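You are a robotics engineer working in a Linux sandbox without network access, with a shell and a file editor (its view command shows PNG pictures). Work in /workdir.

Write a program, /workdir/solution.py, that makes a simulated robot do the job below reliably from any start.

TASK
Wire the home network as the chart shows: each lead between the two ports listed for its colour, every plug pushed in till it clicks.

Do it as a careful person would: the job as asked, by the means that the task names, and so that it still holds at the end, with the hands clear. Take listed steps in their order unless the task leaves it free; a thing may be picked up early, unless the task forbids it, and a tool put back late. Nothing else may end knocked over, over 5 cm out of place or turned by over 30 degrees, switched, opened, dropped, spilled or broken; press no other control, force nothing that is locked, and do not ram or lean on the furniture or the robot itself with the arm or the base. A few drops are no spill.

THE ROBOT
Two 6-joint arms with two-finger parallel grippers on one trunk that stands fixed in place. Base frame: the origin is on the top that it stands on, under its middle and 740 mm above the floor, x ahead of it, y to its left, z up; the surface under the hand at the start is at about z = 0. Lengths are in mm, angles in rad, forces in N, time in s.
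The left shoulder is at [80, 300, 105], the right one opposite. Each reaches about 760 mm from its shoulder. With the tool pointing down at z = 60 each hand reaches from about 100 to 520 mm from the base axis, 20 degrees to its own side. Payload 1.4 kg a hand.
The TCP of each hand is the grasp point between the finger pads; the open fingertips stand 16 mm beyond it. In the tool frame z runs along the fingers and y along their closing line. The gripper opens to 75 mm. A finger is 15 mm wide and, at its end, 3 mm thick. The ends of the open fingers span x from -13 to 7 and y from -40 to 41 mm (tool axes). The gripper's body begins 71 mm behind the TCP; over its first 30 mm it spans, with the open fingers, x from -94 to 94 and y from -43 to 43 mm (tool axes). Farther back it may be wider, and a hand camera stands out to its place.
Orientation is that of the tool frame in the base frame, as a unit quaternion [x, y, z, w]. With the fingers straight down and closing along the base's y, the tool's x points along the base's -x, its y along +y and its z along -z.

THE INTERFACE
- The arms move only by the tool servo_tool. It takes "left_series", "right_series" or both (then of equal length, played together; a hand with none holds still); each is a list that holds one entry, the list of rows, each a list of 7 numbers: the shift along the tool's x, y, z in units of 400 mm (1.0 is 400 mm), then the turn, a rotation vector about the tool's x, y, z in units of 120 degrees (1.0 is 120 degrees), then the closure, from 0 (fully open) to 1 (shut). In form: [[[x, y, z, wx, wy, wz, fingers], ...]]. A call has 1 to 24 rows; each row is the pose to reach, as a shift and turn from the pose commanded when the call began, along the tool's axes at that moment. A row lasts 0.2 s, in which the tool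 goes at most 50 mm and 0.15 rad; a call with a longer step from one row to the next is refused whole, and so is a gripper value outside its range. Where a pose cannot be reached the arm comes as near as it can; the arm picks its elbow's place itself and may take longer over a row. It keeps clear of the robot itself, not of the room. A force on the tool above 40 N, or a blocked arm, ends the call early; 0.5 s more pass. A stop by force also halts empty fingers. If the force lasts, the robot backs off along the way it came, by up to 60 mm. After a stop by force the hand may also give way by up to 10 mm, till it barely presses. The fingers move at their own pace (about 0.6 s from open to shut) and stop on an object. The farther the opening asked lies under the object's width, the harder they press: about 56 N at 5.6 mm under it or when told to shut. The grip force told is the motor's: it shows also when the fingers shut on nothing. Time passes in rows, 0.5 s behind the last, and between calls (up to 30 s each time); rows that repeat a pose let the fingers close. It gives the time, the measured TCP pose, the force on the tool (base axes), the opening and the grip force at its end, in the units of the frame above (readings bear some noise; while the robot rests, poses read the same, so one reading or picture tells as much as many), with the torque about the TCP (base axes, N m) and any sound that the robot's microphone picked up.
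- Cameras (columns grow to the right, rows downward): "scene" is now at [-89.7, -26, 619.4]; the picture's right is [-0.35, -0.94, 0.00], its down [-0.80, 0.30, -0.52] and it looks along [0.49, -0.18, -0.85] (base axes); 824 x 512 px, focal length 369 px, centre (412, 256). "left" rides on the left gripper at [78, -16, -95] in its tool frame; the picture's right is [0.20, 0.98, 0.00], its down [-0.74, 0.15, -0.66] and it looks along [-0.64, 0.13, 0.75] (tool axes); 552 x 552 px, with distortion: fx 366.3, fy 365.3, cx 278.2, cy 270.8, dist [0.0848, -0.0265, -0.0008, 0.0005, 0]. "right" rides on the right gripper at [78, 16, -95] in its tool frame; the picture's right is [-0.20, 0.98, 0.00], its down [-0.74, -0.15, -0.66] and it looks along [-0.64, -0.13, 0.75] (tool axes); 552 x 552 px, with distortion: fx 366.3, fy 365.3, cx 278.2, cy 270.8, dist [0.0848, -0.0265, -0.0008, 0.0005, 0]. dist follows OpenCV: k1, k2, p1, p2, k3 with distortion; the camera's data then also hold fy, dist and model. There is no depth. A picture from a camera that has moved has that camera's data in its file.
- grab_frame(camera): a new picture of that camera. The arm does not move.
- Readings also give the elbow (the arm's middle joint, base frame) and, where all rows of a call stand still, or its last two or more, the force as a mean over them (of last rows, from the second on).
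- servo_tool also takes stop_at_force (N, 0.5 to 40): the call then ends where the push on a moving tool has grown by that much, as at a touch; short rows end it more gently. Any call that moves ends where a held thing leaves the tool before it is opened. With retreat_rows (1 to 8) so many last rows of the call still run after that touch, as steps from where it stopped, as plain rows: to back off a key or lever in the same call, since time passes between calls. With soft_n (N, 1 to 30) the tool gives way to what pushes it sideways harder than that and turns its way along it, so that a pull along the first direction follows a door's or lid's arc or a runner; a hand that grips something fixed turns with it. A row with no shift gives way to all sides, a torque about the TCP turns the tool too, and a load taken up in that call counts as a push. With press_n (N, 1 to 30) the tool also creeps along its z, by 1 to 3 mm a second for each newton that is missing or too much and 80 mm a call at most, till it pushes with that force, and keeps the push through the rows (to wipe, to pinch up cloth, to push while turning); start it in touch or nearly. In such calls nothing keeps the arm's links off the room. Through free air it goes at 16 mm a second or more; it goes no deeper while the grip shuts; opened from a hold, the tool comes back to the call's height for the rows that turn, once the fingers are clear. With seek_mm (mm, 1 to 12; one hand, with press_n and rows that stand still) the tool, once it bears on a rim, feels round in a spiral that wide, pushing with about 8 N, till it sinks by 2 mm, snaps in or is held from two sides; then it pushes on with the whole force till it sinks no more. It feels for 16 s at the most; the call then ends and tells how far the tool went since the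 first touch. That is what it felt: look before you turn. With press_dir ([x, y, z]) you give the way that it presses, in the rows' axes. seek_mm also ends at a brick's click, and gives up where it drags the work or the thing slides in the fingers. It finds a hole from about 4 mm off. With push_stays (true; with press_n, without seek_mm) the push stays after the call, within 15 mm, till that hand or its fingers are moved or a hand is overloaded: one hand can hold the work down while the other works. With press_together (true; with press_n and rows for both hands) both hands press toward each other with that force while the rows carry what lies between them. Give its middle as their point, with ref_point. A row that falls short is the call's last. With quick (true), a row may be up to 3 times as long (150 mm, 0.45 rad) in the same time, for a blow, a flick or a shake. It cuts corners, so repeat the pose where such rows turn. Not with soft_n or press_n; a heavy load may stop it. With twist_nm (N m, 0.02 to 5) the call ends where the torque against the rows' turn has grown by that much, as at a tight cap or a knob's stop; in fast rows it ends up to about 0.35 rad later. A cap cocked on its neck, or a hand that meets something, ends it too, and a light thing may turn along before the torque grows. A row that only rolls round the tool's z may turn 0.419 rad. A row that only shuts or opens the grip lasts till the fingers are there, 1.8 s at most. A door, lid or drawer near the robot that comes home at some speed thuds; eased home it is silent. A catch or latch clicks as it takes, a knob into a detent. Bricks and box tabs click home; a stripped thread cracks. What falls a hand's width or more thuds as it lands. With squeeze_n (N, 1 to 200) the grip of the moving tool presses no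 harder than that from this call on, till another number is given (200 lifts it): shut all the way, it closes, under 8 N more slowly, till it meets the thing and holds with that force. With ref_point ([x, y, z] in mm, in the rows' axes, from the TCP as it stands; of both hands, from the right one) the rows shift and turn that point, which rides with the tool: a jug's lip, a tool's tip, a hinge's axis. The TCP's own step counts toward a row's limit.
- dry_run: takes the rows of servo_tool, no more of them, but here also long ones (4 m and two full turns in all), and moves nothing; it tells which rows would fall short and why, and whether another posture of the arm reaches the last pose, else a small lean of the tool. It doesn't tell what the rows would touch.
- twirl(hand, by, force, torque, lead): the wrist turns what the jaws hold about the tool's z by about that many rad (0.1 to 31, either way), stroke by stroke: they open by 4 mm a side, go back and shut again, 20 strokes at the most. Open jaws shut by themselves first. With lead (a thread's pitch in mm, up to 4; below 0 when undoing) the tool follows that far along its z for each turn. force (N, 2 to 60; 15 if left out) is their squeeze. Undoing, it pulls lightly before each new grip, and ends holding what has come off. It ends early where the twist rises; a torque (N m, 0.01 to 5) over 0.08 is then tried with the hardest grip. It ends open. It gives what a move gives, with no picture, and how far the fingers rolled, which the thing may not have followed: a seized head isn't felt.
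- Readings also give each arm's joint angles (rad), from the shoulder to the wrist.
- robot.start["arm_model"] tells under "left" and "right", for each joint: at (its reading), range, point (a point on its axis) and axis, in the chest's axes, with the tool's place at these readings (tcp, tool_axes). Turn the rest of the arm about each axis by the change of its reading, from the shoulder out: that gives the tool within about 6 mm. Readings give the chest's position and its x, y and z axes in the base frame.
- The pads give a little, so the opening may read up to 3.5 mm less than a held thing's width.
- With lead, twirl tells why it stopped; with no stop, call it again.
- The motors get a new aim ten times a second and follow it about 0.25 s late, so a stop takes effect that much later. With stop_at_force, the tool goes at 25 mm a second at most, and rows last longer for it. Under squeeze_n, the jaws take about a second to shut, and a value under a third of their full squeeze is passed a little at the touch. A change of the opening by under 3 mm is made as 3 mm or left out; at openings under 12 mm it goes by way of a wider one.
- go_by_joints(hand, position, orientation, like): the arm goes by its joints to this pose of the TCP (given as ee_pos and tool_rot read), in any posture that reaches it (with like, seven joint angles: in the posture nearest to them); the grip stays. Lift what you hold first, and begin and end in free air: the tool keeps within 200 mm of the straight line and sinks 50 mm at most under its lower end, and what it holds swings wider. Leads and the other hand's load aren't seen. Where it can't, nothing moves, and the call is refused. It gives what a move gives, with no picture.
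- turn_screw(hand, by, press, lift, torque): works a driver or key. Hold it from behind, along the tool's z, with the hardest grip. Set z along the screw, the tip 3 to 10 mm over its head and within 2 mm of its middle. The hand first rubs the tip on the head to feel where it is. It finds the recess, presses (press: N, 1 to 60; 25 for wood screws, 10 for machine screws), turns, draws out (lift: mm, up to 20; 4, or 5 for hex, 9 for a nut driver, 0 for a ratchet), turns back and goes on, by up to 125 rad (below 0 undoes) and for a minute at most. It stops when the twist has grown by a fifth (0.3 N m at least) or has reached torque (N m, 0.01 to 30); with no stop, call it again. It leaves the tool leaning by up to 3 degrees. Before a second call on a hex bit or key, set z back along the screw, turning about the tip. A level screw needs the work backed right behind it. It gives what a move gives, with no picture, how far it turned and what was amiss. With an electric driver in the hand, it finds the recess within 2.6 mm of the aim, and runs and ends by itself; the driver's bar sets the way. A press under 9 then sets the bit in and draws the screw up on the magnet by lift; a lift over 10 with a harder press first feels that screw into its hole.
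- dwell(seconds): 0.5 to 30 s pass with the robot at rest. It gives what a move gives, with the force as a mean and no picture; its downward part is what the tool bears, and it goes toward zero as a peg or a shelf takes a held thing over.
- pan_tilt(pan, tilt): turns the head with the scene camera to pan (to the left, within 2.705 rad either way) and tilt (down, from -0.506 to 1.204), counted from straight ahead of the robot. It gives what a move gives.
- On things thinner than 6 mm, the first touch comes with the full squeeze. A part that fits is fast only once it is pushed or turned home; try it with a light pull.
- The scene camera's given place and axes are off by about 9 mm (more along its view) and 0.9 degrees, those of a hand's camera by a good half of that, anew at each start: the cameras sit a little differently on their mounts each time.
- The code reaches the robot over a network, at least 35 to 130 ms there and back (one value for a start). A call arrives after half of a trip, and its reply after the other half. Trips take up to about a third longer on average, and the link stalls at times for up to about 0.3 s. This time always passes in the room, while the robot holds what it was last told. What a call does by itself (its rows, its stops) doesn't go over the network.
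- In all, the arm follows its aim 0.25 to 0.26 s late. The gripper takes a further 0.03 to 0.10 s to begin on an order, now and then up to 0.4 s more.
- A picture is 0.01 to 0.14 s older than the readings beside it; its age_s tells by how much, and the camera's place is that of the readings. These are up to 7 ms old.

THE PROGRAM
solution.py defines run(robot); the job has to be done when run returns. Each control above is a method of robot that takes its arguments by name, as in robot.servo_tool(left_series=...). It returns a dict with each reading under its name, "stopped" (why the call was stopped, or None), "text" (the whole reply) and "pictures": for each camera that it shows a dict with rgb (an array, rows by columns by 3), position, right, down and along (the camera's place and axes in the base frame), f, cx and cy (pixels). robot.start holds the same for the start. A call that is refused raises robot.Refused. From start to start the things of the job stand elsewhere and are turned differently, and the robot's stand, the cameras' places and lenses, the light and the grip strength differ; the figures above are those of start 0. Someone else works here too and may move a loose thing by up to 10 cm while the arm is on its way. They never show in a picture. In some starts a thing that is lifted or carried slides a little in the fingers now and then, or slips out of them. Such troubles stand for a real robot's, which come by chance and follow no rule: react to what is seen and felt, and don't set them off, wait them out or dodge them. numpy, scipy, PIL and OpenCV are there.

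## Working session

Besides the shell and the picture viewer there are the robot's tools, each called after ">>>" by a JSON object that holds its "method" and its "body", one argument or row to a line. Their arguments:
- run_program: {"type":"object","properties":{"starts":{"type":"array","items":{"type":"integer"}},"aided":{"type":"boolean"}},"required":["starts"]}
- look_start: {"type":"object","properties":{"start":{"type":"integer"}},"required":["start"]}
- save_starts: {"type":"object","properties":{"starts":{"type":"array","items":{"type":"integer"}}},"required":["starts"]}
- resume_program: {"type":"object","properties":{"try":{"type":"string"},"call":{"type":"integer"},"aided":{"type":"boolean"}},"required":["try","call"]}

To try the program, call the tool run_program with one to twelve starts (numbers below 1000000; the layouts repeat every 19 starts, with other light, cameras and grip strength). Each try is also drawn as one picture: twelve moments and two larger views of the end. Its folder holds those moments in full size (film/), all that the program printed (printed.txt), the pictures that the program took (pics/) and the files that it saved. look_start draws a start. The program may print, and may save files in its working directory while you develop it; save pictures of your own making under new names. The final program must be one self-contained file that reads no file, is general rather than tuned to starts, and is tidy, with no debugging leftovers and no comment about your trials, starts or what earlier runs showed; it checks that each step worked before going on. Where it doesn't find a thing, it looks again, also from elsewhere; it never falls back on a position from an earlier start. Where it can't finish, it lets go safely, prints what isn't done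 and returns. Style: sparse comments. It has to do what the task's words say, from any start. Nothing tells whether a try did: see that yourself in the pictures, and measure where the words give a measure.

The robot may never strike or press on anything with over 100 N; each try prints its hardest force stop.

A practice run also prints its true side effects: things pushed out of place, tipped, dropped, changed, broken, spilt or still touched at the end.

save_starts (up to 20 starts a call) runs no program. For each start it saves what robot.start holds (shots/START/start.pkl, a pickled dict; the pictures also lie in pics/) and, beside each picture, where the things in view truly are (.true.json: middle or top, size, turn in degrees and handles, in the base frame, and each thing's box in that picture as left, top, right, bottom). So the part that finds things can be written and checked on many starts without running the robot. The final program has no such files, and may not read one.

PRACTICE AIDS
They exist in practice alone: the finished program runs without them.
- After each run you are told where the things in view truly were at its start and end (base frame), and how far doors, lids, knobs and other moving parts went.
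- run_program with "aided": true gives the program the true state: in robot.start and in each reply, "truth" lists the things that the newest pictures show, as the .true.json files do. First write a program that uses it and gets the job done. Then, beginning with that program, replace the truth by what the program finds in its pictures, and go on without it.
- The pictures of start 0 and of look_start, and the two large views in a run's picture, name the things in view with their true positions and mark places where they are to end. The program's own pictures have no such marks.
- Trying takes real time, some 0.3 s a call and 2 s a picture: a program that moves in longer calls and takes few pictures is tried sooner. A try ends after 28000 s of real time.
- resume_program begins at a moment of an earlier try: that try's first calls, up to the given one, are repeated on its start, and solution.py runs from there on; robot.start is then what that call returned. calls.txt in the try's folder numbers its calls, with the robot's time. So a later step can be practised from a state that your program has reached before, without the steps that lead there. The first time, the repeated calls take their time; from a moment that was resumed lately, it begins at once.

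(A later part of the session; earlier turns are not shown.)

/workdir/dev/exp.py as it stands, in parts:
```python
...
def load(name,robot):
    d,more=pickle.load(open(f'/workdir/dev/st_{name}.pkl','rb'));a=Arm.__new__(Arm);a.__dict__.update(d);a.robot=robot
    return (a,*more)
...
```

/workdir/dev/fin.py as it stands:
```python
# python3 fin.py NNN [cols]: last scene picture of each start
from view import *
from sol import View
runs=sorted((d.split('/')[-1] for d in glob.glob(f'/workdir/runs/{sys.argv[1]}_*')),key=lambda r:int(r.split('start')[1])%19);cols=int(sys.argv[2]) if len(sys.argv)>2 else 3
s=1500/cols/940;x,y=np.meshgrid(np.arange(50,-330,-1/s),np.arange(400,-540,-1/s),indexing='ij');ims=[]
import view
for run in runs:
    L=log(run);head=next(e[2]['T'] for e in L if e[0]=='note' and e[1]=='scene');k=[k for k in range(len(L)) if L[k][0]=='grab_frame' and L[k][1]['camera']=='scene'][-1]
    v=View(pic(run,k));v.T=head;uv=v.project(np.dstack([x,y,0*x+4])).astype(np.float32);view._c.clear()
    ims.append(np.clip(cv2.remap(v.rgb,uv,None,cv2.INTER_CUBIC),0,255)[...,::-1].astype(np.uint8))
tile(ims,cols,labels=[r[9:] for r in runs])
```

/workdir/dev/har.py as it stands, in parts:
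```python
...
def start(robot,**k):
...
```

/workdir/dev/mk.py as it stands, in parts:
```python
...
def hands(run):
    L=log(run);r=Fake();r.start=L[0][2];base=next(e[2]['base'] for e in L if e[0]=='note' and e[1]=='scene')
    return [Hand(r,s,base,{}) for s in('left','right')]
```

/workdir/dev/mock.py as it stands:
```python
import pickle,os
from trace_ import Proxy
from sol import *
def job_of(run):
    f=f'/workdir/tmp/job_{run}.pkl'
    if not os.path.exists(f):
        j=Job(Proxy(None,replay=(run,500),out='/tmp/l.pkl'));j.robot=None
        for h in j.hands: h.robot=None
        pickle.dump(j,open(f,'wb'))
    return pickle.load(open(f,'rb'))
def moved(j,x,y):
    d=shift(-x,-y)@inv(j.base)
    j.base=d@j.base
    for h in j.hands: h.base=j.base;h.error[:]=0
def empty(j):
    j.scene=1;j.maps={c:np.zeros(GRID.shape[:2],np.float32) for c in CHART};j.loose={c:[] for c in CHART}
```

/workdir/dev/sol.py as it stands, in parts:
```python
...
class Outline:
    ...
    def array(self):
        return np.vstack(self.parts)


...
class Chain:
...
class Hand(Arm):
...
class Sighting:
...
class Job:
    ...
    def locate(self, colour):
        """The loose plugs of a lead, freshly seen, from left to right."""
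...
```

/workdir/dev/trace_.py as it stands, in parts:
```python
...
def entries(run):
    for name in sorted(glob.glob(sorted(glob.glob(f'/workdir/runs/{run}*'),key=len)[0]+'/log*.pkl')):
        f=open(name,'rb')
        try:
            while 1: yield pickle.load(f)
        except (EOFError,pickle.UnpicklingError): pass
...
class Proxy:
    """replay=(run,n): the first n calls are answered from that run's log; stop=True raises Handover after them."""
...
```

```bash
cd /workdir && for s in 139 141 144 132; do echo "== $s"; python3 dev/su.py 048_start$s 0 80 | cut -c1-420; done
```

```text
== 139
ok 153 gre>lay pin>lay pur>sw7 pur>paC blu>lay
701 green FETCH <-146 -149 7|-14 -2> w4.1 lay<-176 -96 6|0 0>
738 green R <-145 -130 5|-10 1> at6 shallow COV w13.8@6 STUDY l3.6 l1.6 > paB.*
ok 821 gre>sw3
949 pink L <-152 -266 21|0 -3> at6 shallow w13.4@21 > sw6.*
ok 1016 pin>paE tea>sw8 tea>lay tea>lay bla>baUSB
1272 black R <-82 -335 0|57 -0> w15.5 > seUSB,,.,... push*
1338 teal R <-154 -342 5|-82 -2> h22 w13.8 > seLAN,,.,... push*
ok 1405 blu>paD
1458 blue L <-174 -44 7|86 -1> light h-25 at6 shallow l0.9 w13.8@4 l0.5 STUDY l0.8 l0.6 !!turn_over:is held too near lay<-188 -44 6|60 0>
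1504 blue FETCH <-201 -42 8|92 -0> w3.7 lay<-232 -48 6|96 0>
1532 blue FETCH <-235 -48 8|102 -0> w3.9 lay<-204 -60 6|88 0>
1559 blue FETCH <-206 -58 7|92 -0> w3.9 lay<-248 -64 6|97 0>
1587 blue FETCH <-249 -66 7|105 -0> w3.7 lay<-188 -44 6|90 0>
1619 blue L <-189 -43 8|90 -1> light h-25 l0.8 w13.8 l0.6 STUDY l0.8 l0.7 STATION<-185 -255 110|-103 -30> SPIN00 w0.0 w0.0 w0.0 w0.0 !!spin:other hand misse lay<-184 -254 6|-104 0>
1728 blue L <-148 -260 6|-89 0> room-0.3 COV w17.5 BEAR17.5 w17.4@6 BEAR16.6 w17.4@5 BEAR16.7 w17.5@4 BEAR17.3 STATION<-185 -230 110|-103 -30> SPIN01 w12.8 w11.6 STUDY l1.8 l2.9 > sw5,, !!plug_in:missed its port lay<-204 -60 6|34 0> MEND sw5 push !!push_home:slipped
1868 blue L <-170 -112 13|17 -1> w17.5 BEAR17.5 w12.7@11 STATION<-185 -205 110|-90 -30> SPIN01 w7.2 w3.6 w13.5 STUDY l0.5 l0.5 SPIN10 w11.1 w12.4 SPIN10 w0.0 w0.0 w0.0 w0.0 !!spin:other hand misse lay<-264 -440 6|-100 0>
2100 blue R <-192 -397 6|-102 8> h22 at6 shallow w11.8@6 l0.6 lay<-212 -440 6|-85 0>
2203 blue L <-230 -415 8|-129 -0> h22 at6 shallow w13.9@4 l0.5 lay<-252 -420 6|-100 0>
2248 blue L <-246 -392 -1|-136 2> h22 at6 shallow w14.4@11 > sw5,,,.,... push !!push_home:slipped MEND sw5 push !!push_home:slipped
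2480 blue L <-84 -187 12|-61 0> room-1.2 COV L STOP !!descend:arm was stopped
2533 blue L <-82 -185 13|-61 -2> h22 room-1.7 COV w14.0@13 !!pick:grip missed
2650 blue L <-68 -183 3|-50 2> h22 room-1.7 COV L L w4.1@14 w5.0@12 w5.1@12 w4.6@12 !!pick:grip missed
2727 blue L <-68 -178 6|-52 0> h22 room-2.0 COV w13.6@6 > sw5 !!plug_in:has shifted betw lay<-188 -44 6|32 0> MEND sw5 push !!push_home:slipped
2836 blue FETCH <-131 -164 13|-140 5> w0.0@8 w0.0@6 w3.7@5 lay<-232 -48 6|39 0>
2931 blue FETCH <-80 -100 21|48 -4> w4.8@9 lay<-220 -28 6|58 0>
ok 3062 ora>paA
3114 orange L <-95 31 4|60 -1> room-0.3 w13.6 > sw4*
ok 3181 yel>lay yel>lay red>moLAN red>fiWAN yel>fiLAN yel>sw1
3674 blue FETCH <-140 -100 6|133 0> !!pinch:cord is not ther
3946 blue FETCH <-135 -103 6|137 0> !!fetch:cord is out of r
4243 blue FETCH <-136 -103 6|136 4> w3.9@5 STOP !!fetch:arm was stopped STOP lay<-129 -82 6|108 0>
4338 blue FETCH <-120 -91 9|103 -2> L w10.7@16 !!pinch:grip missed
4363 blue FETCH <-124 -82 5|112 -2> !!pinch:cord is not ther
4380 blue FETCH <-128 -84 11|109 -3> L w0.0@15 L w0.0@15 L w11.6@15 !!pinch:grip missed
4462 blue FETCH <-130 -80 11|108 2> !!pinch:cord is not ther
4479 blue FETCH <-129 -79 11|107 3> L w0.0@16 L w0.0@16 L w0.0@16 !!pinch:grip missed
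4511 blue FETCH <-139 -80 12|118 -0> w0.0@9 w0.0@8 w0.0@8 !!pinch:grip missed
4543 blue FETCH <-128 -83 14|107 -2> L w0.0@16 L w0.0@15 L w3.9@15 lay<-90 -41 6|69 0>
4583 blue FETCH <-116 -73 11|106 -2> !!pinch:cord is not ther
4601 blue FETCH <-112 -72 10|105 -2> !!pinch:cord is not ther
4618 blue FETCH <-113 -74 11|96 -1>
== 141
166 green R <-108 -131 5|-32 -1> at6 shallow w13.7@6 lay<-220 -108 6|0 0>
ok 215 pur>sw7 pur>paC blu>lay
447 blue L <-126 -100 5|-70 -2> room-0.8 L l0.3 w13.7 l0.5 lay<-164 -12 6|0 0>
ok 506 gre>paB gre>sw3
622 pink R <-36 -291 6|25 -1> w13.9 > sw6,*
ok 680 pin>paE tea>sw8
793 teal R <-128 -370 5|-77 2> at8 w13.9 > seLAN,,.,... push*
932 black R <-133 -298 6|-1 -2> room1.1 L L L STOP w0.0@10 !!pick:grip missed
978 black R <-135 -327 4|-30 0> h22 at-1 room-0.2 w4.0@5 w12.6 !!pick:grip missed [next CROSSED]
1022 black R <-134 -279 5|21 -2> h-22 room2.1 w15.5 lay<-148 -288 4|0 0>
1070 black R <-146 -292 5|1 -2> w15.8 > seUSB,,.,... push*
1179 black R <-126 -508 7|-99 2> at8 w0.0@12 w0.0@10 w15.8@8 !!turn_over:is held too near lay<-44 -488 4|-40 0>
1231 black R <-44 -491 1|-58 5> room1.1 L w15.5 > baUSB,,.,... push*
1384 blue L <-121 -46 11|-54 -3> at6 shallow COV L L L w14.3@10 l0.3 lay<-188 12 6|0 0>
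1437 blue L <-208 -10 8|-73 -7> l0.3 w11.8 l0.9 lay<-200 -8 6|0 0>
1491 blue L <-210 -30 4|-66 -1> l0.4 w11.8 l0.3 lay<-184 36 6|0 0>
1734 blue L <-182 23 -1|-34 -0> l0.3 w11.8 l0.1 STATION<-185 -5 110|-76 -30> SPIN01 w7.3 w13.4 STUDY l0.4 l0.1 SPIN10 w11.1 w11.5 SPIN10 w13.0 w13.0 STUDY l2.7 l3.9 > sw5,,.*
1941 blue FETCH <-274 45 6|-177 0> w4.0 lay<-232 -232 6|-125 0>
1965 blue FETCH <-242 -199 9|-123 -3> w6.9 lay<-196 -244 6|-99 0>
1991 blue L <-197 -198 13|-107 -5> at12 room0.2 l0.1 w13.9 l0.1 lay<-160 -284 6|-70 0>
2039 blue FETCH <-185 -237 7|-105 0> w4.0@5 lay<-248 -248 6|-102 0> STOP
2126 blue FETCH <-140 -153 6|170 1> !!fetch:cord is out of r
2196 blue R <-140 -153 6|171 -0> light h-25 at9 shallow room1.5 COV L L L l0.2 w14.5@15 STOP !!pick:grip missed
2241 blue FETCH <-144 -174 7|-176 0> !!fetch:cord is out of r
2251 blue FETCH <-143 -174 5|-176 3> !!fetch:cord is out of r
2261 blue FETCH <-143 -173 6|-176 1> !!fetch:cord is out of r
2270 blue FETCH <-144 -173 7|-176 4> !!fetch:cord is out of r
2282 blue FETCH <-143 -173 7|-176 1> !!fetch:cord is out of r
2291 blue FETCH <-143 -173 6|-177 -1> w12.0@5 !!pinch:grip missed
2312 blue FETCH <-142 -179 5|-171 0> !!fetch:cord is out of r
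2323 blue FETCH <-141 -179 5|-171 -1> !!fetch:cord is out of r
2335 blue FETCH <-148 -177 8|-173 4> !!fetch:cord is out of r
2396 orange L <-150 126 8|92 6> h-22 room-2.0 L L L l0.8 w0.0@11 w13.7 STUDY l2.4 l2.6 > paA.*
2487 orange L <-90 90 7|110 -5> light h-25 at12 COV l0.1 w13.9 l0.1 LEAN<-140 40 6|70 0> BEAR13.9 l0.4 held<18 0 12|-0 -8> STUDY l0.1 l0.1 !!turn_over:is held too near lay<-140 40 6|70 0>
2558 orange L <-140 54 0|101 5> h-22 l0.2 w13.7 l0.2 STUDY l0.1 l0.3 STATION<-185 -155 110|-103 -30> SPIN10 w7.1 w11.5 SPIN10 w11.1 w13.4 STUDY l3.2 l3.5 > sw4*
ok 2680 yel>lay
2715 yellow L <-126 224 7|28 -1> at6 shallow w13.4@4 lay<-108 140 6|0 0>
ok 2759 red>moLAN red>fiWAN yel>fiLAN yel>sw1
3102 blue FETCH <-144 -171 12|-176 -1> !!fetch:cord is out of r
3171 blue FETCH <-146 -170 15|-176 -4> !!fetch:cord is out of r
3239 blue FETCH <-146 -170 16|-176 -3> !!fetch:cord is out of r
3305 blue FETCH <-146 -170 16|-176 -3> !!fetch:cord is out of r
3372 blue FETCH <-146 -170 15|-176 -4> !!fetch:cord is out of r
3442 blue FETCH <-146 -171 14|-176 -3> !!fetch:cord is out of r
3510 blue FETCH <-146 -170 15|-176 -3> !!fetch:cord is out of r
3577 blue FETCH <-146 -170 15|-176 -3> !!fetch:cord is out of r
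3646 blue FETCH <-146 -170 16|-176 -4> !!fetch:cord is out of r
3714 blue FETCH <-146 -170 15|-176 -3> !!fetch:cord is out of r
3780 blue FETCH <-146 -170 15|-177 -3> !!fetch:cord is out of r
3848 blue FETCH <-146 -171 14|-176 -3> !!fetch:cord is out of r
3915 blue FETCH <-146 -170 16|-176 -3> !!fetch:cord is out of r
3982 blue FETCH <-147 -170 17|-177 -4> !!fetch:cord is out of r
4051 blue FETCH <-143 -171 10|-176 0> !!fetch:cord is out of r
4059 blue FETCH <-139 -170 7|-175 1> !!fetch:cord is out of r
4207 blue FETCH <-146 -170 15|-176 -3> !!fetch:cord is out of r
4276 blue FETCH <-145 -171 14|-176 -2> !!fetch:cord is out of r
4346 blue FETCH <-145 -171 13|-176 -2> !!fetch:cord is out of r
4354 blue FETCH <-141 -170 8|-175 4> !!fetch:cord is out of r
4423 blue FETCH <-147 -170 16|-176 -4> !!fetch:cord is out of r
4490 blue FETCH <-147 -170 16|-177 -4> !!fetch:cord is out of r
4557 blue FETCH <-144 -171 12|-176 -1> !!fetch:cord is out of r
4624 blue FETCH <-146 -170 15|-176 -4> !!fetch:cord is out of r
4692 blue FETCH <-147 -170 16|-176 -4> !!fetch:cord is out of r
4762 blue FETCH <-145 -171 13|-176 -1> !!fetch:cord is out of r
4829 blue FETCH <-146 -170 16|-176 -4> !!fetch:cord is out of r
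4896 blue FETCH <-147 -170 16|-176 -3> !!fetch:cord is out of r
4965 blue FETCH <-146 -170 16|-176 -3> !!fetch:cord is out of r
5031 blue FETCH <-146 -170 15|-176 -3> !!fetch:cord is out of r
5099 blue FETCH <-147 -170 16|-177 -4> !!fetch:cord is out of r
5168 blue FETCH <-146 -170 15|-176 -3> !!fetch:cord is out of r
== 144
174 green L <-98 -92 3|15 -2> at6 shallow w13.3@7 lay<-228 -108 6|0 0>
ok 236 pur>sw7 pur>paC blu>lay blu>lay gre>paB
519 green L <-170 -22 4|63 -2> h-22 at6 shallow COV w13.7@5 !!plug_end:slipped lay<-92 -16 6|55 0>
576 green L <-169 -23 3|81 1> h-22 at6 shallow w13.7@5 > sw3*
ok 638 pin>sw6
690 pink R <-82 -247 2|-41 4> room-0.8 L w13.7 > paE*
ok 742 tea>sw8 tea>lay
825 teal R <-147 -323 5|-78 3> at6 shallow w13.7@5 lay<-136 -344 6|-70 0>
1185 black R <-192 -231 10|127 0> COV w15.5 > baUSB,, !!plug_in:missed its port lay<-112 -396 4|0 0> short:baUSB=inf
1285 black R <-115 -396 2|6 1> shallow w15.5@4 > baUSB,,.*
1341 black R <-168 -290 2|91 4> w15.8 > seUSB,,,,.*
1404 teal R <-215 -397 7|-173 -1> light h180 l0.5 w13.7 lay<-184 -364 6|-85 0>
1445 teal R <-203 -370 7|-145 -0> light h180 l0.6 w13.7 l0.9 lay<-120 -328 6|-70 0>
1486 teal R <-144 -375 8|-121 0> light h25 w13.7 lay<-140 -316 6|-70 0>
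1518 teal R <-161 -370 6|-128 -0> light h25 w13.7 l0.9 LEAN<-140 -340 6|-70 0> BEAR13.7 held<33 0 17|0 -19> STATION<-150 -130 110|76 -30> SPIN00 w10.8 w13.7 STUDY l3.2 l2.9 > seLAN*
1684 blue FETCH <-26 40 3|42 1> w3.2 lay<-212 20 6|0 0>
1797 blue FETCH <-88 -41 8|-11 -4> w3.2 lay<-184 12 6|0 0>
1830 blue L <-190 21 3|33 -3> l0.1 w13.7 l0.3 lay<-200 -4 6|0 0>
1869 blue R <-235 94 11|64 -8> at6 shallow L L w17.3@8 BEAR16.9 w17.6@5 BEAR17.6 w18.4@5 BEAR17.6 w17.6@6 BEAR17.6 STATION<-185 -30 110|90 -30> SPIN01 w17.3 !!spin:other hand misse lay<-200 -36 6|0 0>
1963 blue FETCH <-191 -35 6|-2 -1> w4.0 lay<-184 52 6|0 0>
2198 blue L <-194 73 6|41 0> at-1 l1.0 w13.7@6 STUDY l4.0 l3.2 > sw5 !!plug_in:has shifted betw lay<-200 36 6|0 0> MEND sw5 push !!push_home:slipped
2663 blue L <-169 58 1|15 30> room3.2 w13.7 > sw5 !!plug_in:has shifted betw lay<-168 36 6|0 0> MEND sw5 push !!push_home:slipped
3036 blue L <-140 49 6|-5 0> w14.0@5 LEAN<-212 56 6|0 0> BEAR13.7 l0.8 held<28 0 9|-0 -6> STUDY l1.3 l1.6 > sw5 !!plug_in:has shifted betw lay<-212 56 6|0 0> MEND sw5 push !!push_home:slipped
3304 blue L <-205 76 6|41 0> at-1 l0.1 w13.7@17 l0.1 LEAN<-184 52 6|0 0> BEAR13.7 held<42 -0 10|-0 -6> > sw5,,.,,.,,.,... push !!push_home:slipped MEND sw5 push !!push_home:slipped
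3866 blue FETCH <-29 -18 6|3 0> w0.0 w0.7@3 w0.0 !!pinch:grip missed
4009 blue FETCH <-37 -85 5|-36 8> w3.2 lay<-184 52 6|0 0>
4092 blue L <-190 54 6|-17 0> at6 shallow w17.6 BEAR17.6 w17.6@7 BEAR11.9 lay<-200 36 6|0 0>
4169 blue R <-292 -160 6|-61 -8> light h25 l0.1 w13.7 l0.3 LEAN<-192 0 6|0 0> BEAR14.0 l0.5 held<29 -0 10|1 -9> STUDY l0.4 l0.6 STATION<-185 -30 110|90 -30> SPIN10 w6.8 w11.5 SPIN10 w10.8 w13.3 STUDY l2.9 l2.7 > paD*
4285 blue R <-237 -83 3|122 1> w17.6 BEAR17.6 w17.3@9 BEAR11.5 STATION<-185 -80 110|90 -30> SPIN01 w11.2 w14.4 STUDY l0.5 l0.5 SPIN10 w11.2 w11.5 SPIN10 w13.3 w13.7 STUDY l3.1 l2.9 > sw5*
ok 4431 ora>paA
4482 orange L <-72 28 4|56 -2> room0.2 w13.7@3 > sw4.*
4536 yellow L <-138 224 5|19 0> at6 shallow l0.6 w13.7@4 lay<-112 108 6|0 0>
ok 4573 yel>lay red>moLAN red>fiWAN
4736 yellow L <-144 139 4|2 -2> room3.1 w13.7 > fiLAN..*
ok 4789 yel>sw1
== 132
ok 157 gre>lay
220 pink R <-85 -244 7|2 -0> at6 shallow w13.7@6 lay<-220 -312 6|0 0>
268 purple R <-25 -180 5|31 -1> w13.7 > sw7,,*
ok 326 pur>paC blu>lay gre>paB
496 green L <-182 -38 6|86 -1> light h-25 l0.8 w13.7 LEAN<-92 -16 6|55 0> BEAR13.7 held<32 0 14|0 -12> > sw3,,,.,... push*
ok 583 pin>sw6 pin>lay pin>paE tea>sw8 tea>lay
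858 black R <-68 -368 4|13 1> w15.8 > baUSB,,.*
912 black R <-76 -331 3|55 -0> w15.5 > seUSB,,.,... push*
972 teal R <-179 -348 6|-89 -2> h22 w14.0 > seLAN,,.,... push* [next CROSSED]
1049 blue R <-191 88 5|34 2> at6 shallow w13.7@9 > paD,,,.,... push*
1115 blue L <-118 -9 6|55 -2> at6 shallow w13.3@5 l0.9 STUDY l3.0 l2.4 > sw5,,*
1203 orange L <-74 82 7|74 0> room0.2 w13.7 > paA,,,.,,.,,*,
1335 orange L <-98 87 8|73 4> w17.6 BEAR17.6 w17.3@9 BEAR11.9 l0.4 STATION<-150 -130 110|-90 -30> SPIN01 w11.2 w13.7 STUDY l3.2 l3.8 > sw4.*
ok 1441 yel>lay yel>lay
1775 red L <-126 165 6|-32 -1> at12 COV l1.0 w14.0 STUDY l1.8 l3.0 > moLAN,,.,... push.... push.... !!plug_in:no click lay<-100 260 6|0 0> short:moLAN=inf
1937 red L <-32 270 5|-10 -2> at12 shallow COV w13.7@5 > moLAN,,.,,.,... push*
2011 red L <-158 130 7|-82 -1> room0.2 w13.7 > fiWAN.*
2411 yellow FETCH <-170 259 6|146 0> !!pinch:cord is not ther
2539 yellow FETCH <-174 259 6|145 4> w4.0@6 lay<-120 144 6|0 0>
2564 yellow FETCH <-301 190 5|135 1> w4.0 lay<-204 16 6|0 0>
2595 yellow L <-206 3 5|-22 -1> at12 room2.6 l0.2 w13.7 l0.2 STUDY l0.3 l0.2 STATION<-185 -55 110|-76 -30> SPIN10 w7.6 w11.2 SPIN10 w13.0 w13.7 STUDY l3.1 l3.8 > sw1*
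2698 yellow L <-200 66 7|-162 0> light h25 l0.3 w13.7 l0.3 !!plug_end:out of reach lay<-189 58 6|-135 0>
2743 yellow L <-194 66 7|-159 1> light h25 l0.2 w13.7 l0.2 LEAN<-224 -56 6|-115 0> BEAR13.7 l0.3 held<28 0 11|-0 -9> STUDY l0.7 l0.2 STATION<-150 -30 110|-76 -30> SPIN10 w7.2 w11.2 SPIN10 w11.2 w13.3 STUDY l3.2 l3.4 > fiLAN*
```

```bash
cd /workdir/dev && python3 fin.py 048 3; cat sc.py; cat hp.py; cat mv.py
```

```text
# python3 sc.py cols RUN[:from[:to[:step]]]... : the table from the scene camera at each overview (env Y="left right")
from view import *
import view
from sol import View
cols=int(sys.argv[1]);ims=[];lab=[]
Y=list(map(float,os.environ.get('Y','400 -540').split()));s=1380/cols/(Y[0]-Y[1])
x,y=np.meshgrid(np.arange(40,-350,-1/s),np.arange(Y[0],Y[1],-1/s),indexing='ij')
for a in sys.argv[2:]:
    run,*r=a.split(':');run=run if '_' in run else os.environ.get('R','037')+'_start'+run;L=log(run);r=list(map(int,r))+[0,99999,1][len(r):]
    head=next(e[2]['T'] for e in L if e[0]=='note' and isinstance(e[1],str))
    for k in [k for k in range(r[0],min(r[1],len(L))) if L[k][0]=='grab_frame' and L[k][1]['camera']=='scene'][::r[2]]:
        v=View(pic(run,k));v.T=head;uv=v.project(np.dstack([x,y,0*x+4])).astype(np.float32)
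        ims.append(np.clip(cv2.remap(v.rgb,uv,None,cv2.INTER_CUBIC),0,255)[...,::-1].astype(np.uint8));lab.append(f'{run[9:]}:{k}')
    view._c.clear()
tile(ims,cols,labels=lab)
# python3 hp.py cols half run:from:to ... : crops round the TCP of all hand pictures in a range
from view import *
ims=[];lab=[];h=int(sys.argv[2])
for a in sys.argv[3:]:
    s,lo,hi=a.split(':');run=f"{os.environ['R']}_start{s}"
    for k in range(int(lo),min(int(hi)+1,len(log(run)))):
        e=log(run)[k]
        if e[0]=='grab_frame' and e[1]['camera']!='scene':
            im=img(run,k)[300-h:300+h,275-h:275+h];im=np.uint8(255*(im/255.)**float(os.environ.get('G',0.7)))
            ims.append(cv2.resize(im,(230,230),interpolation=cv2.INTER_CUBIC));lab.append(f"{s}:{k}{e[1]['camera'][0]}")
tile(ims,int(sys.argv[1]),labels=lab)
# python3 mv.py cols scale NN:k:k-k ... : whole pictures (the last at or before k, or all in a range)
from view import *
import view
cols=int(sys.argv[1]);sc=float(sys.argv[2]);ims=[];lab=[]
for a in sys.argv[3:]:
    run,*r=a.split(':');run=run if '_' in run else os.environ['R']+'_start'+run;L=log(run);ks=[]
    for x in r:
        if '-' in x: lo,hi=map(int,x.split('-'));ks+=[k for k in range(lo,min(hi+1,len(L))) if L[k][0]=='grab_frame']
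        else:
            k=min(int(x),len(L)-1)
            while L[k][0] not in('grab_frame','gap'): k-=1
            ks+=[k]*(L[k][0]!='gap')
    for k in ks:
        i=img(run,k);i=np.uint8(255*(i/255.)**float(os.environ.get('G',1)));f=sc*552/i.shape[1];ims.append(cv2.resize(i,None,fx=f,fy=f,interpolation=cv2.INTER_AREA));lab.append(f'{run[9:]}:{k}')
    view._c.clear()
tile(ims,cols,labels=lab)
```

View /workdir/v/m.png

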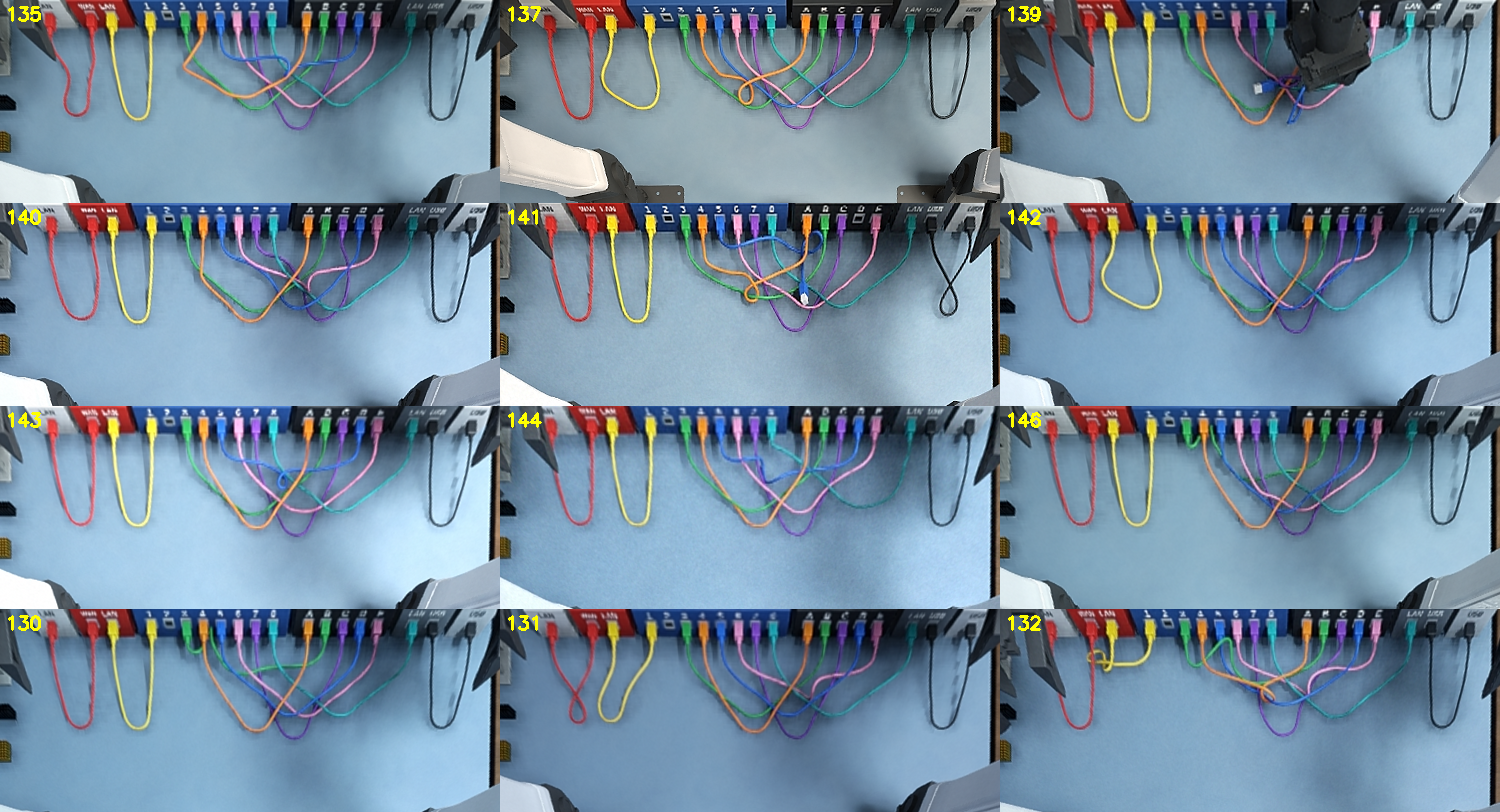

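```bash
cd /workdir/dev && cat trace_.py; R=048 Y="200 -460" python3 sc.py 4 139:1380:3100 141:1300:2300:2
```

```text
import pickle,time,sys,glob,numpy as np
np.set_printoptions(precision=2,suppress=True,linewidth=220)
class Handover(BaseException): pass
def entries(run):
    for name in sorted(glob.glob(sorted(glob.glob(f'/workdir/runs/{run}*'),key=len)[0]+'/log*.pkl')):
        f=open(name,'rb')
        try:
            while 1: yield pickle.load(f)
        except (EOFError,pickle.UnpicklingError): pass
def unpack(r):
    import cv2
    if r.get('pictures'): r={**r,'pictures':{c:{**p,'rgb':cv2.imdecode(p['rgb'],1) if p['rgb'].ndim<3 else p['rgb']} for c,p in r['pictures'].items()}}
    return r
class Proxy:
    """replay=(run,n): the first n calls are answered from that run's log; stop=True raises Handover after them."""
    def __init__(s,robot,replay=None,stop=False,out='log00.pkl',limit=2000):
        s.limit=limit;s.part=0
        s._r=robot; s.Refused=robot.Refused if robot else ZeroDivisionError; s.calls=0; s.n=0; s.upto=0; s.stop=stop; s.off=0
        if replay:
            s.src=entries(replay[0]); s.start=next(s.src)[2]; s.upto=replay[1]
        else: s.start=robot.start
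        s.f=open(out,'wb'); s.put(('start',None,s.start))
    def put(s,e):
        pickle.dump(e,s.f); s.f.flush(); s.n+=1
        if s.f.tell()>36e6: s.part+=1;s.f=open('log%02d.pkl'%s.part,'wb')
    def __getattr__(s,name):
        def call(**kw):
            if s.calls<s.upto:
                e=next(s.src)
                while e[0] in('plug','note'): e=next(s.src)
                if e[0]!=name: raise SystemExit(f'REPLAY DIVERGED at call {s.calls+1}: {e[0]} vs {name}')
                if e[1]!=kw and not s.off: s.off=1; print('REPLAY ARGS DIFFER at call',s.calls+1)
                s.calls+=1; s.put(e)
                if 'refused' in e[2]: raise s.Refused(e[2]['refused'])
                s.last=unpack(e[2]); return s.last
            if s.stop:
                s.stop=False; print('HANDOVER'); raise Handover()
            s.calls+=1
            try: r=getattr(s._r,name)(**kw)
            except s.Refused as x: s.put((name,kw,{'refused':str(x)})); raise
            s.last=r
            rr=dict(r)
            if r.get('clock',0)>s.limit: s.limit=1e9;raise Handover()
            if rr.get('pictures'):
                import cv2
                rr['pictures']={c:{**p,'rgb':cv2.imencode('.png',p['rgb'],[cv2.IMWRITE_PNG_COMPRESSION,1])[1]} for c,p in r['pictures'].items()}
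            s.put((name,kw,rr))
            return r
        return call
```

View /workdir/v/m.png

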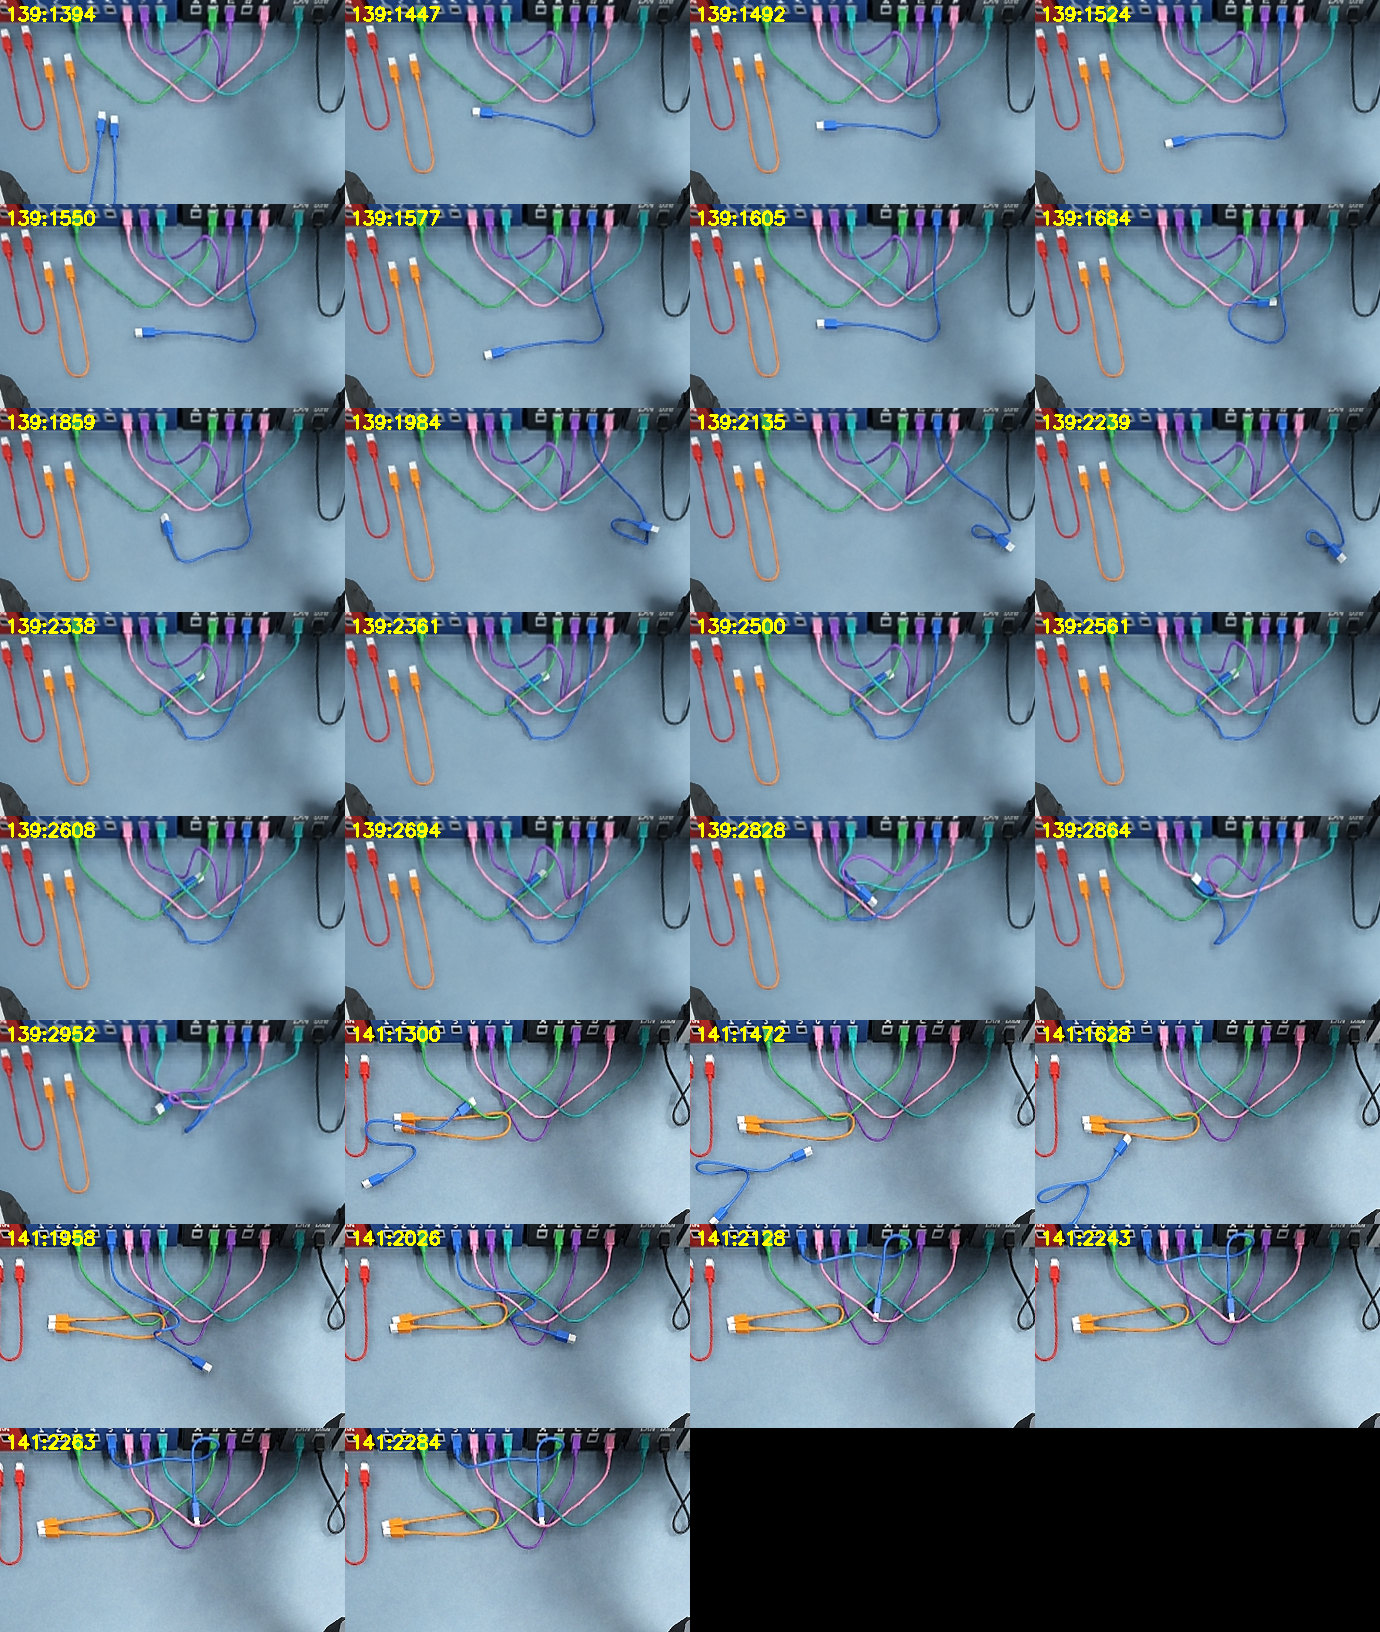

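```bash
cd /workdir/dev && cp sol.py sol48.py && cat > rp.py <<'EOF'
# python3 rp.py RUN k... : replays a run offline with its own version and pickles the job before plug_end at log index >= k
import sys,pickle,importlib
sys.modules['sol']=importlib.import_module('sol'+sys.argv[1][1:3])
from trace_ import *
from sol import *
run=sys.argv[1];ks=list(map(int,sys.argv[2:]))
calls=np.cumsum([e[0] not in('plug','note','start') for e in entries(run)])
r=Proxy(None,replay=(run,99999),out='/dev/null');r.put=lambda e:None
pe=Job.plug_end
def plug_end(j,colour,setbacks):
    j.locate(colour)
    if r.calls>=calls[ks[0]]-3:
        state={k:v for k,v in j.__dict__.items() if k not in('robot','hands','scene','loose','mishap')}
        state['loose']={c:[(s.score,s.plug,s.fresh) for s in v] for c,v in j.loose.items()}
        state['hands']=[{k:v for k,v in h.__dict__.items() if k not in('robot','chain')} for h in j.hands];state['start']={k:v for k,v in r.start.items() if k!='pictures'}
        pickle.dump(state,open(f'/workdir/tmp/st_{run}_{ks[0]}.pkl','wb'));print('saved',ks.pop(0),r.calls,colour,setbacks,flush=True)
        if not ks: sys.exit()
    return pe(j,colour,setbacks)
Job.plug_end=plug_end
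Job(r).run()
EOF
cat >> mock.py <<'EOF'
def state(name):
    s=pickle.load(open(f'/workdir/tmp/st_{name}.pkl','rb'));j=Job.__new__(Job);j.__dict__.update(s);j.scene=1;j.mishap=None
    j.loose={c:[Sighting(*x) for x in v] for c,v in s['loose'].items()};j.hands=[]
    for d in s['hands']:
        h=Hand.__new__(Hand);h.__dict__.update(d);h.plugged=j.plugged;h.chain=Chain(s['start']['arm_model'][h.side],np.array(s['start']['chest position']));j.hands.append(h)
    return j
EOF
(python3 rp.py 048_start139 1504 3674 > /tmp/a.txt 2>&1 &) ; python3 rp.py 048_start141 1965 2126 2251; sleep 20; cat /tmp/a.txt; R=048 python3 hp.py 6 150 139:1458:1485 139:1619:1680 139:1728:1830
```

```text
saved 1965 747 blue 1
saved 2126 810 blue 4
saved 2251 845 blue 7
saved 1504 579 blue 1
```

View /workdir/v/m.png

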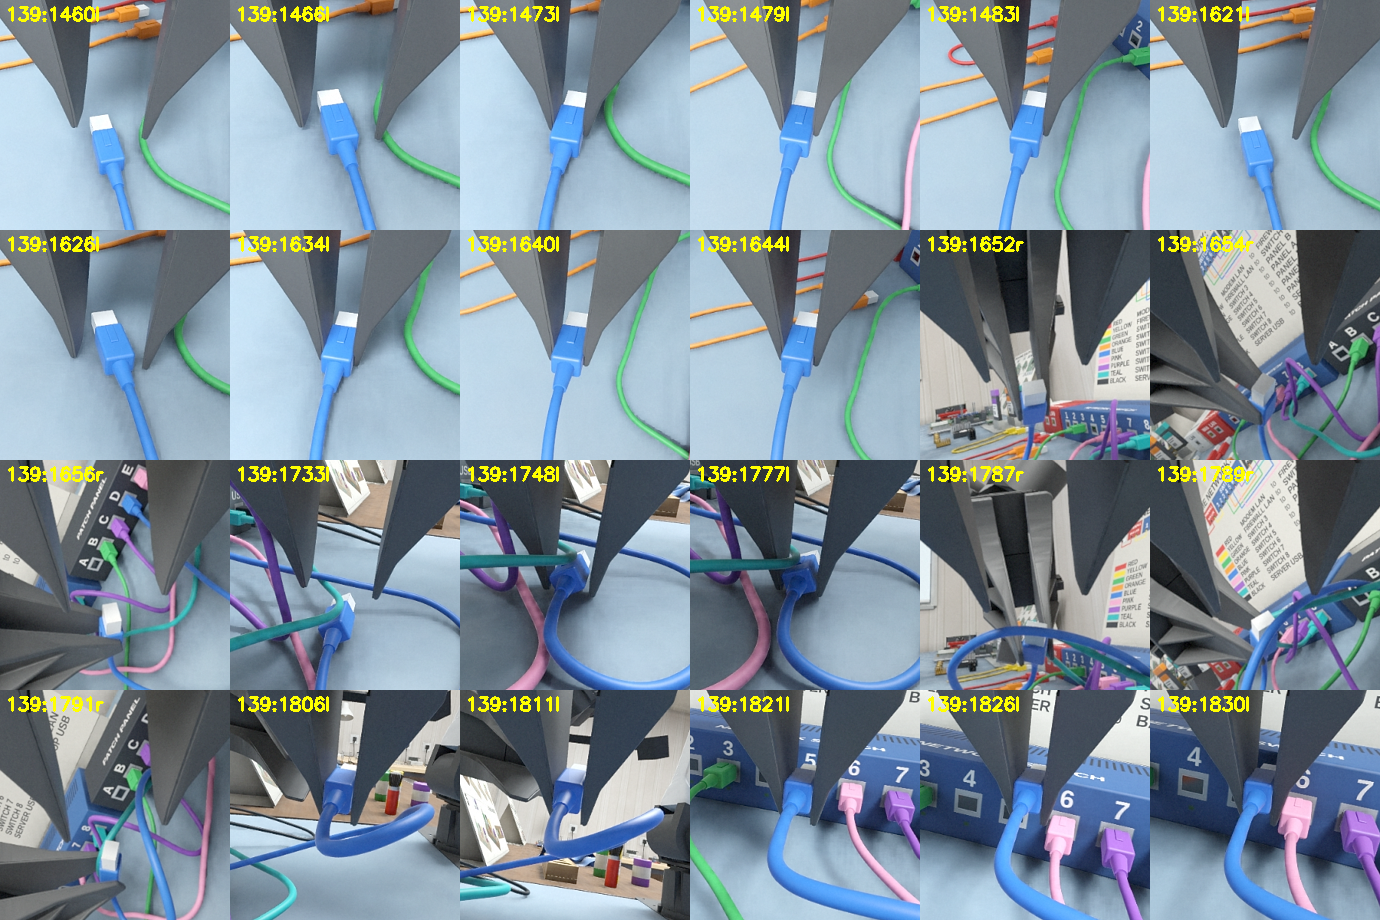

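```bash
cd /workdir/dev && grep -l "latch.pkl" *.py; cat an62.py | head -40; grep -h " spin [LR]" ../runs/048_*/trace.txt ../runs/047_*/trace.txt | awk '{$2="";print}' | cut -c1-60 | uniq -f3 -w20 | tr '\n' ';'
```

```text
an61.py
an62.py
an63.py
from view import *
D=pickle.load(open('/tmp/latch.pkl','rb'));print(len(D),sum(d[2] for d in D))
ims=[];lab=[]
for n,(items,m,inv_) in sorted(enumerate(D),key=lambda d:d[1][1]):
    if m<2.0 or inv_:
        ims.append(cv2.resize(np.uint8(255*(np.clip(items[-1]['rgb'],0,255)/255)**.7)[::-1,:,::-1].copy(),(98,170)));lab.append(f"{n}{'i'*inv_} {m:.1f}")
tile(ims,14,labels=lab)
1363  spin R L <-3.0 -3.0 -3.0 | 0 0 0> 0 1.57;1499  spin R L <-2.0 2.0 6.0 | 0 0 0> 0 1.57;1384  spin R L <0.0 -3.0 0.0 | 0 0 0> 0 1.57;2632  spin R L <-1.0 -3.0 1.0 | 0 0 0> 1.57 0;2791  spin R L <-1.0 -4.0 1.0 | 0 0 0> 1.57 0;1347  spin R L <2.0 -1.0 2.0 | 0 0 0> 0 1.57;1330  spin R L <0.0 -3.0 2.0 | 0 0 0> 1.57 0;1656  spin R L <1.0 2.0 -2.0 | 0 0 0> 0 0.00;1791  spin R L <1.0 8.0 5.0 | 0 0 0> 0 1.57;1913  spin R L <-2.0 1.0 -2.0 | 0 0 0> 0 1.57;1489  spin R L <0.0 -2.0 0.0 | 0 0 0> 0 0.00;1774  spin R L <0.0 -2.0 3.0 | 0 0 0> 0 1.57;2604  spin R L <2.0 -2.0 2.0 | 0 0 0> 1.57 0;1278  spin L R <0.0 1.0 4.0 | 0 0 0> -1.57 0;1412  spin L R <0.0 3.0 6.0 | 0 0 0> -1.57 0;1560  spin L R <-1.0 4.0 1.0 | 0 0 0> 0 -0.00;1937  spin L R <-2.0 2.0 -3.0 | 0 0 0> 0 -1.57;4218  spin L R <-2.0 3.0 -3.0 | 0 0 0> -1.57 0;4334  spin L R <-2.0 1.0 -2.0 | 0 0 0> 0 -1.57;615  spin L R <0.0 1.0 3.0 | 0 0 0> 0 -1.57;726  spin L R <0.0 1.0 2.0 | 0 0 0> 0 -1.57;1681  spin R L <-2.0 -2.0 1.0 | 0 0 0> 0 1.57;1654  spin R L <2.0 -1.0 4.0 | 0 0 0> 0 1.57;650  spin R L <2.0 0.0 2.0 | 0 0 0> 0 0.00;1626  spin L R <-2.0 1.0 -5.0 | 0 0 0> -1.57 0;2752  spin L R <-4.0 -5.0 1.0 | 0 0 0> 0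 -1.57;2814  spin L R <-2.0 0.0 -1.0 | 0 0 0> 0 -1.57;2901  spin L R <0.0 3.0 0.0 | 0 0 0> -1.57 0;1429  spin L R <0.0 1.0 2.0 | 0 0 0> -1.57 0;2444  spin R L <-1.0 -7.0 0.0 | 0 0 0> 0 0.00;1604  spin L R <0.0 6.0 4.0 | 0 0 0> -1.57 0;2060  spin L R <-1.0 6.0 5.0 | 0 0 0> -1.57 0;2385  spin L R <-1.0 6.0 4.0 | 0 0 0> -1.57 0;2883  spin L R <-1.0 4.0 2.0 | 0 0 0> -1.57 0;3303  spin R L <-1.0 -1.0 0.0 | 0 0 0> 0 0.00;614  spin R L <3.0 -1.0 3.0 | 0 0 0> 0 0.00;788  spin L R <-2.0 2.0 -2.0 | 0 0 0> 0 -1.57;2024  spin R L <1.0 -2.0 3.0 | 0 0 0> 0 1.57;2201  spin R L <3.0 -1.0 2.0 | 0 0 0> 1.57 0;564  spin R L <-1.0 -1.0 -1.0 | 0 0 0> 0 0.00;537  spin L R <-1.0 5.0 0.0 | 0 0 0> -1.57 0;648  spin L R <-1.0 5.0 1.0 | 0 0 0> 0 -1.57;
```

```bash
cd /workdir/dev; cat an61.py; cat /tmp/a.txt; ls ../tmp | grep st_
```

```text
# patches of the top of held plugs with labels -> /tmp/latch.pkl
from view import *
import view as V
from sol import *
out=[]
x, y = np.arange(-32, -5, 0.25), np.arange(-6, 6.1, 0.25)
for d in sorted(glob.glob('/workdir/runs/04[4-9]_*')):
    run=d.split('/')[-1];L=log(run);eps=[];cur=None;w_=0;prev=''
    for l in open(d+'/trace.txt'):
        w=l.split()
        if w[2]=='pick' and w[3] in 'LR': col=w[4];cur=dict(col=col,items=[],spins=0);eps.append(cur)
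        if w[2]=='spin' and w[3] in 'LR':
            if cur['items']: cur=dict(col=col,items=[],spins=0);eps.append(cur)
            cur['spins']+=abs(float(w[-1])-float(w[-2]))>1
        if w[2]=='shut': w_=float(w[-3])
        if w[2]=='latch_up' and prev=='refit' and col!='black' and 12.4<w_<14.6:
            k=int(w[0])
            if k<len(L) and L[k][0]=='plug':
                pk=L[k][1];F=[e[2] for e in L[k-1:k+1] if e[0]=='plug' and e[1]==pk]
                want=np.array(prevl.split('<')[1].split('|')[0].split(),float);f=min(F,key=lambda f:np.abs(f['P'][:3,3]-want).max())
                if L[pk][0]=='grab_frame':
                    v=View(pic(run,pk));v.T=f['T'];n=L[pk+1][2];hide_fingers(v,n['mount'],n['width']);uv=v.project(grid_on(f['P'],x,y,6))
                    cur['items'].append(dict(run=run,k=k,s=float(w[4]),rgb=sample(v.rgb,uv),seen=v.shows(uv),col=col,side=n['side']))
        prev,prevl=w[2],l
    for a,b in zip(eps,eps[1:]+[None]):
        if not a['items']: continue
        m=np.mean([i['s'] for i in a['items']])
        inv_=b is not None and b['spins']==2 and b['items'] and np.mean([i['s'] for i in b['items']])>m
        out.append((a['items'],m,bool(inv_)))
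    V._c.clear()
pickle.dump(out,open('/tmp/latch.pkl','wb'))
saved 1504 579 blue 1
saved 3674 1467 blue 0
st_048_start139_1504.pkl
st_048_start139_3674.pkl
st_048_start141_1965.pkl
st_048_start141_2126.pkl
st_048_start141_2251.pkl
```

```bash
cd /workdir/dev && sed "s/04\[4-9\]/048/; s#/tmp/latch.pkl','wb'#/tmp/latch48.pkl','wb'#" an61.py > an66.py && python3 an66.py && sed "s#latch.pkl#latch48.pkl#; s/m<2.0/m<1.7/" an62.py > an67.py && python3 an67.py
```

```text
297 12
```

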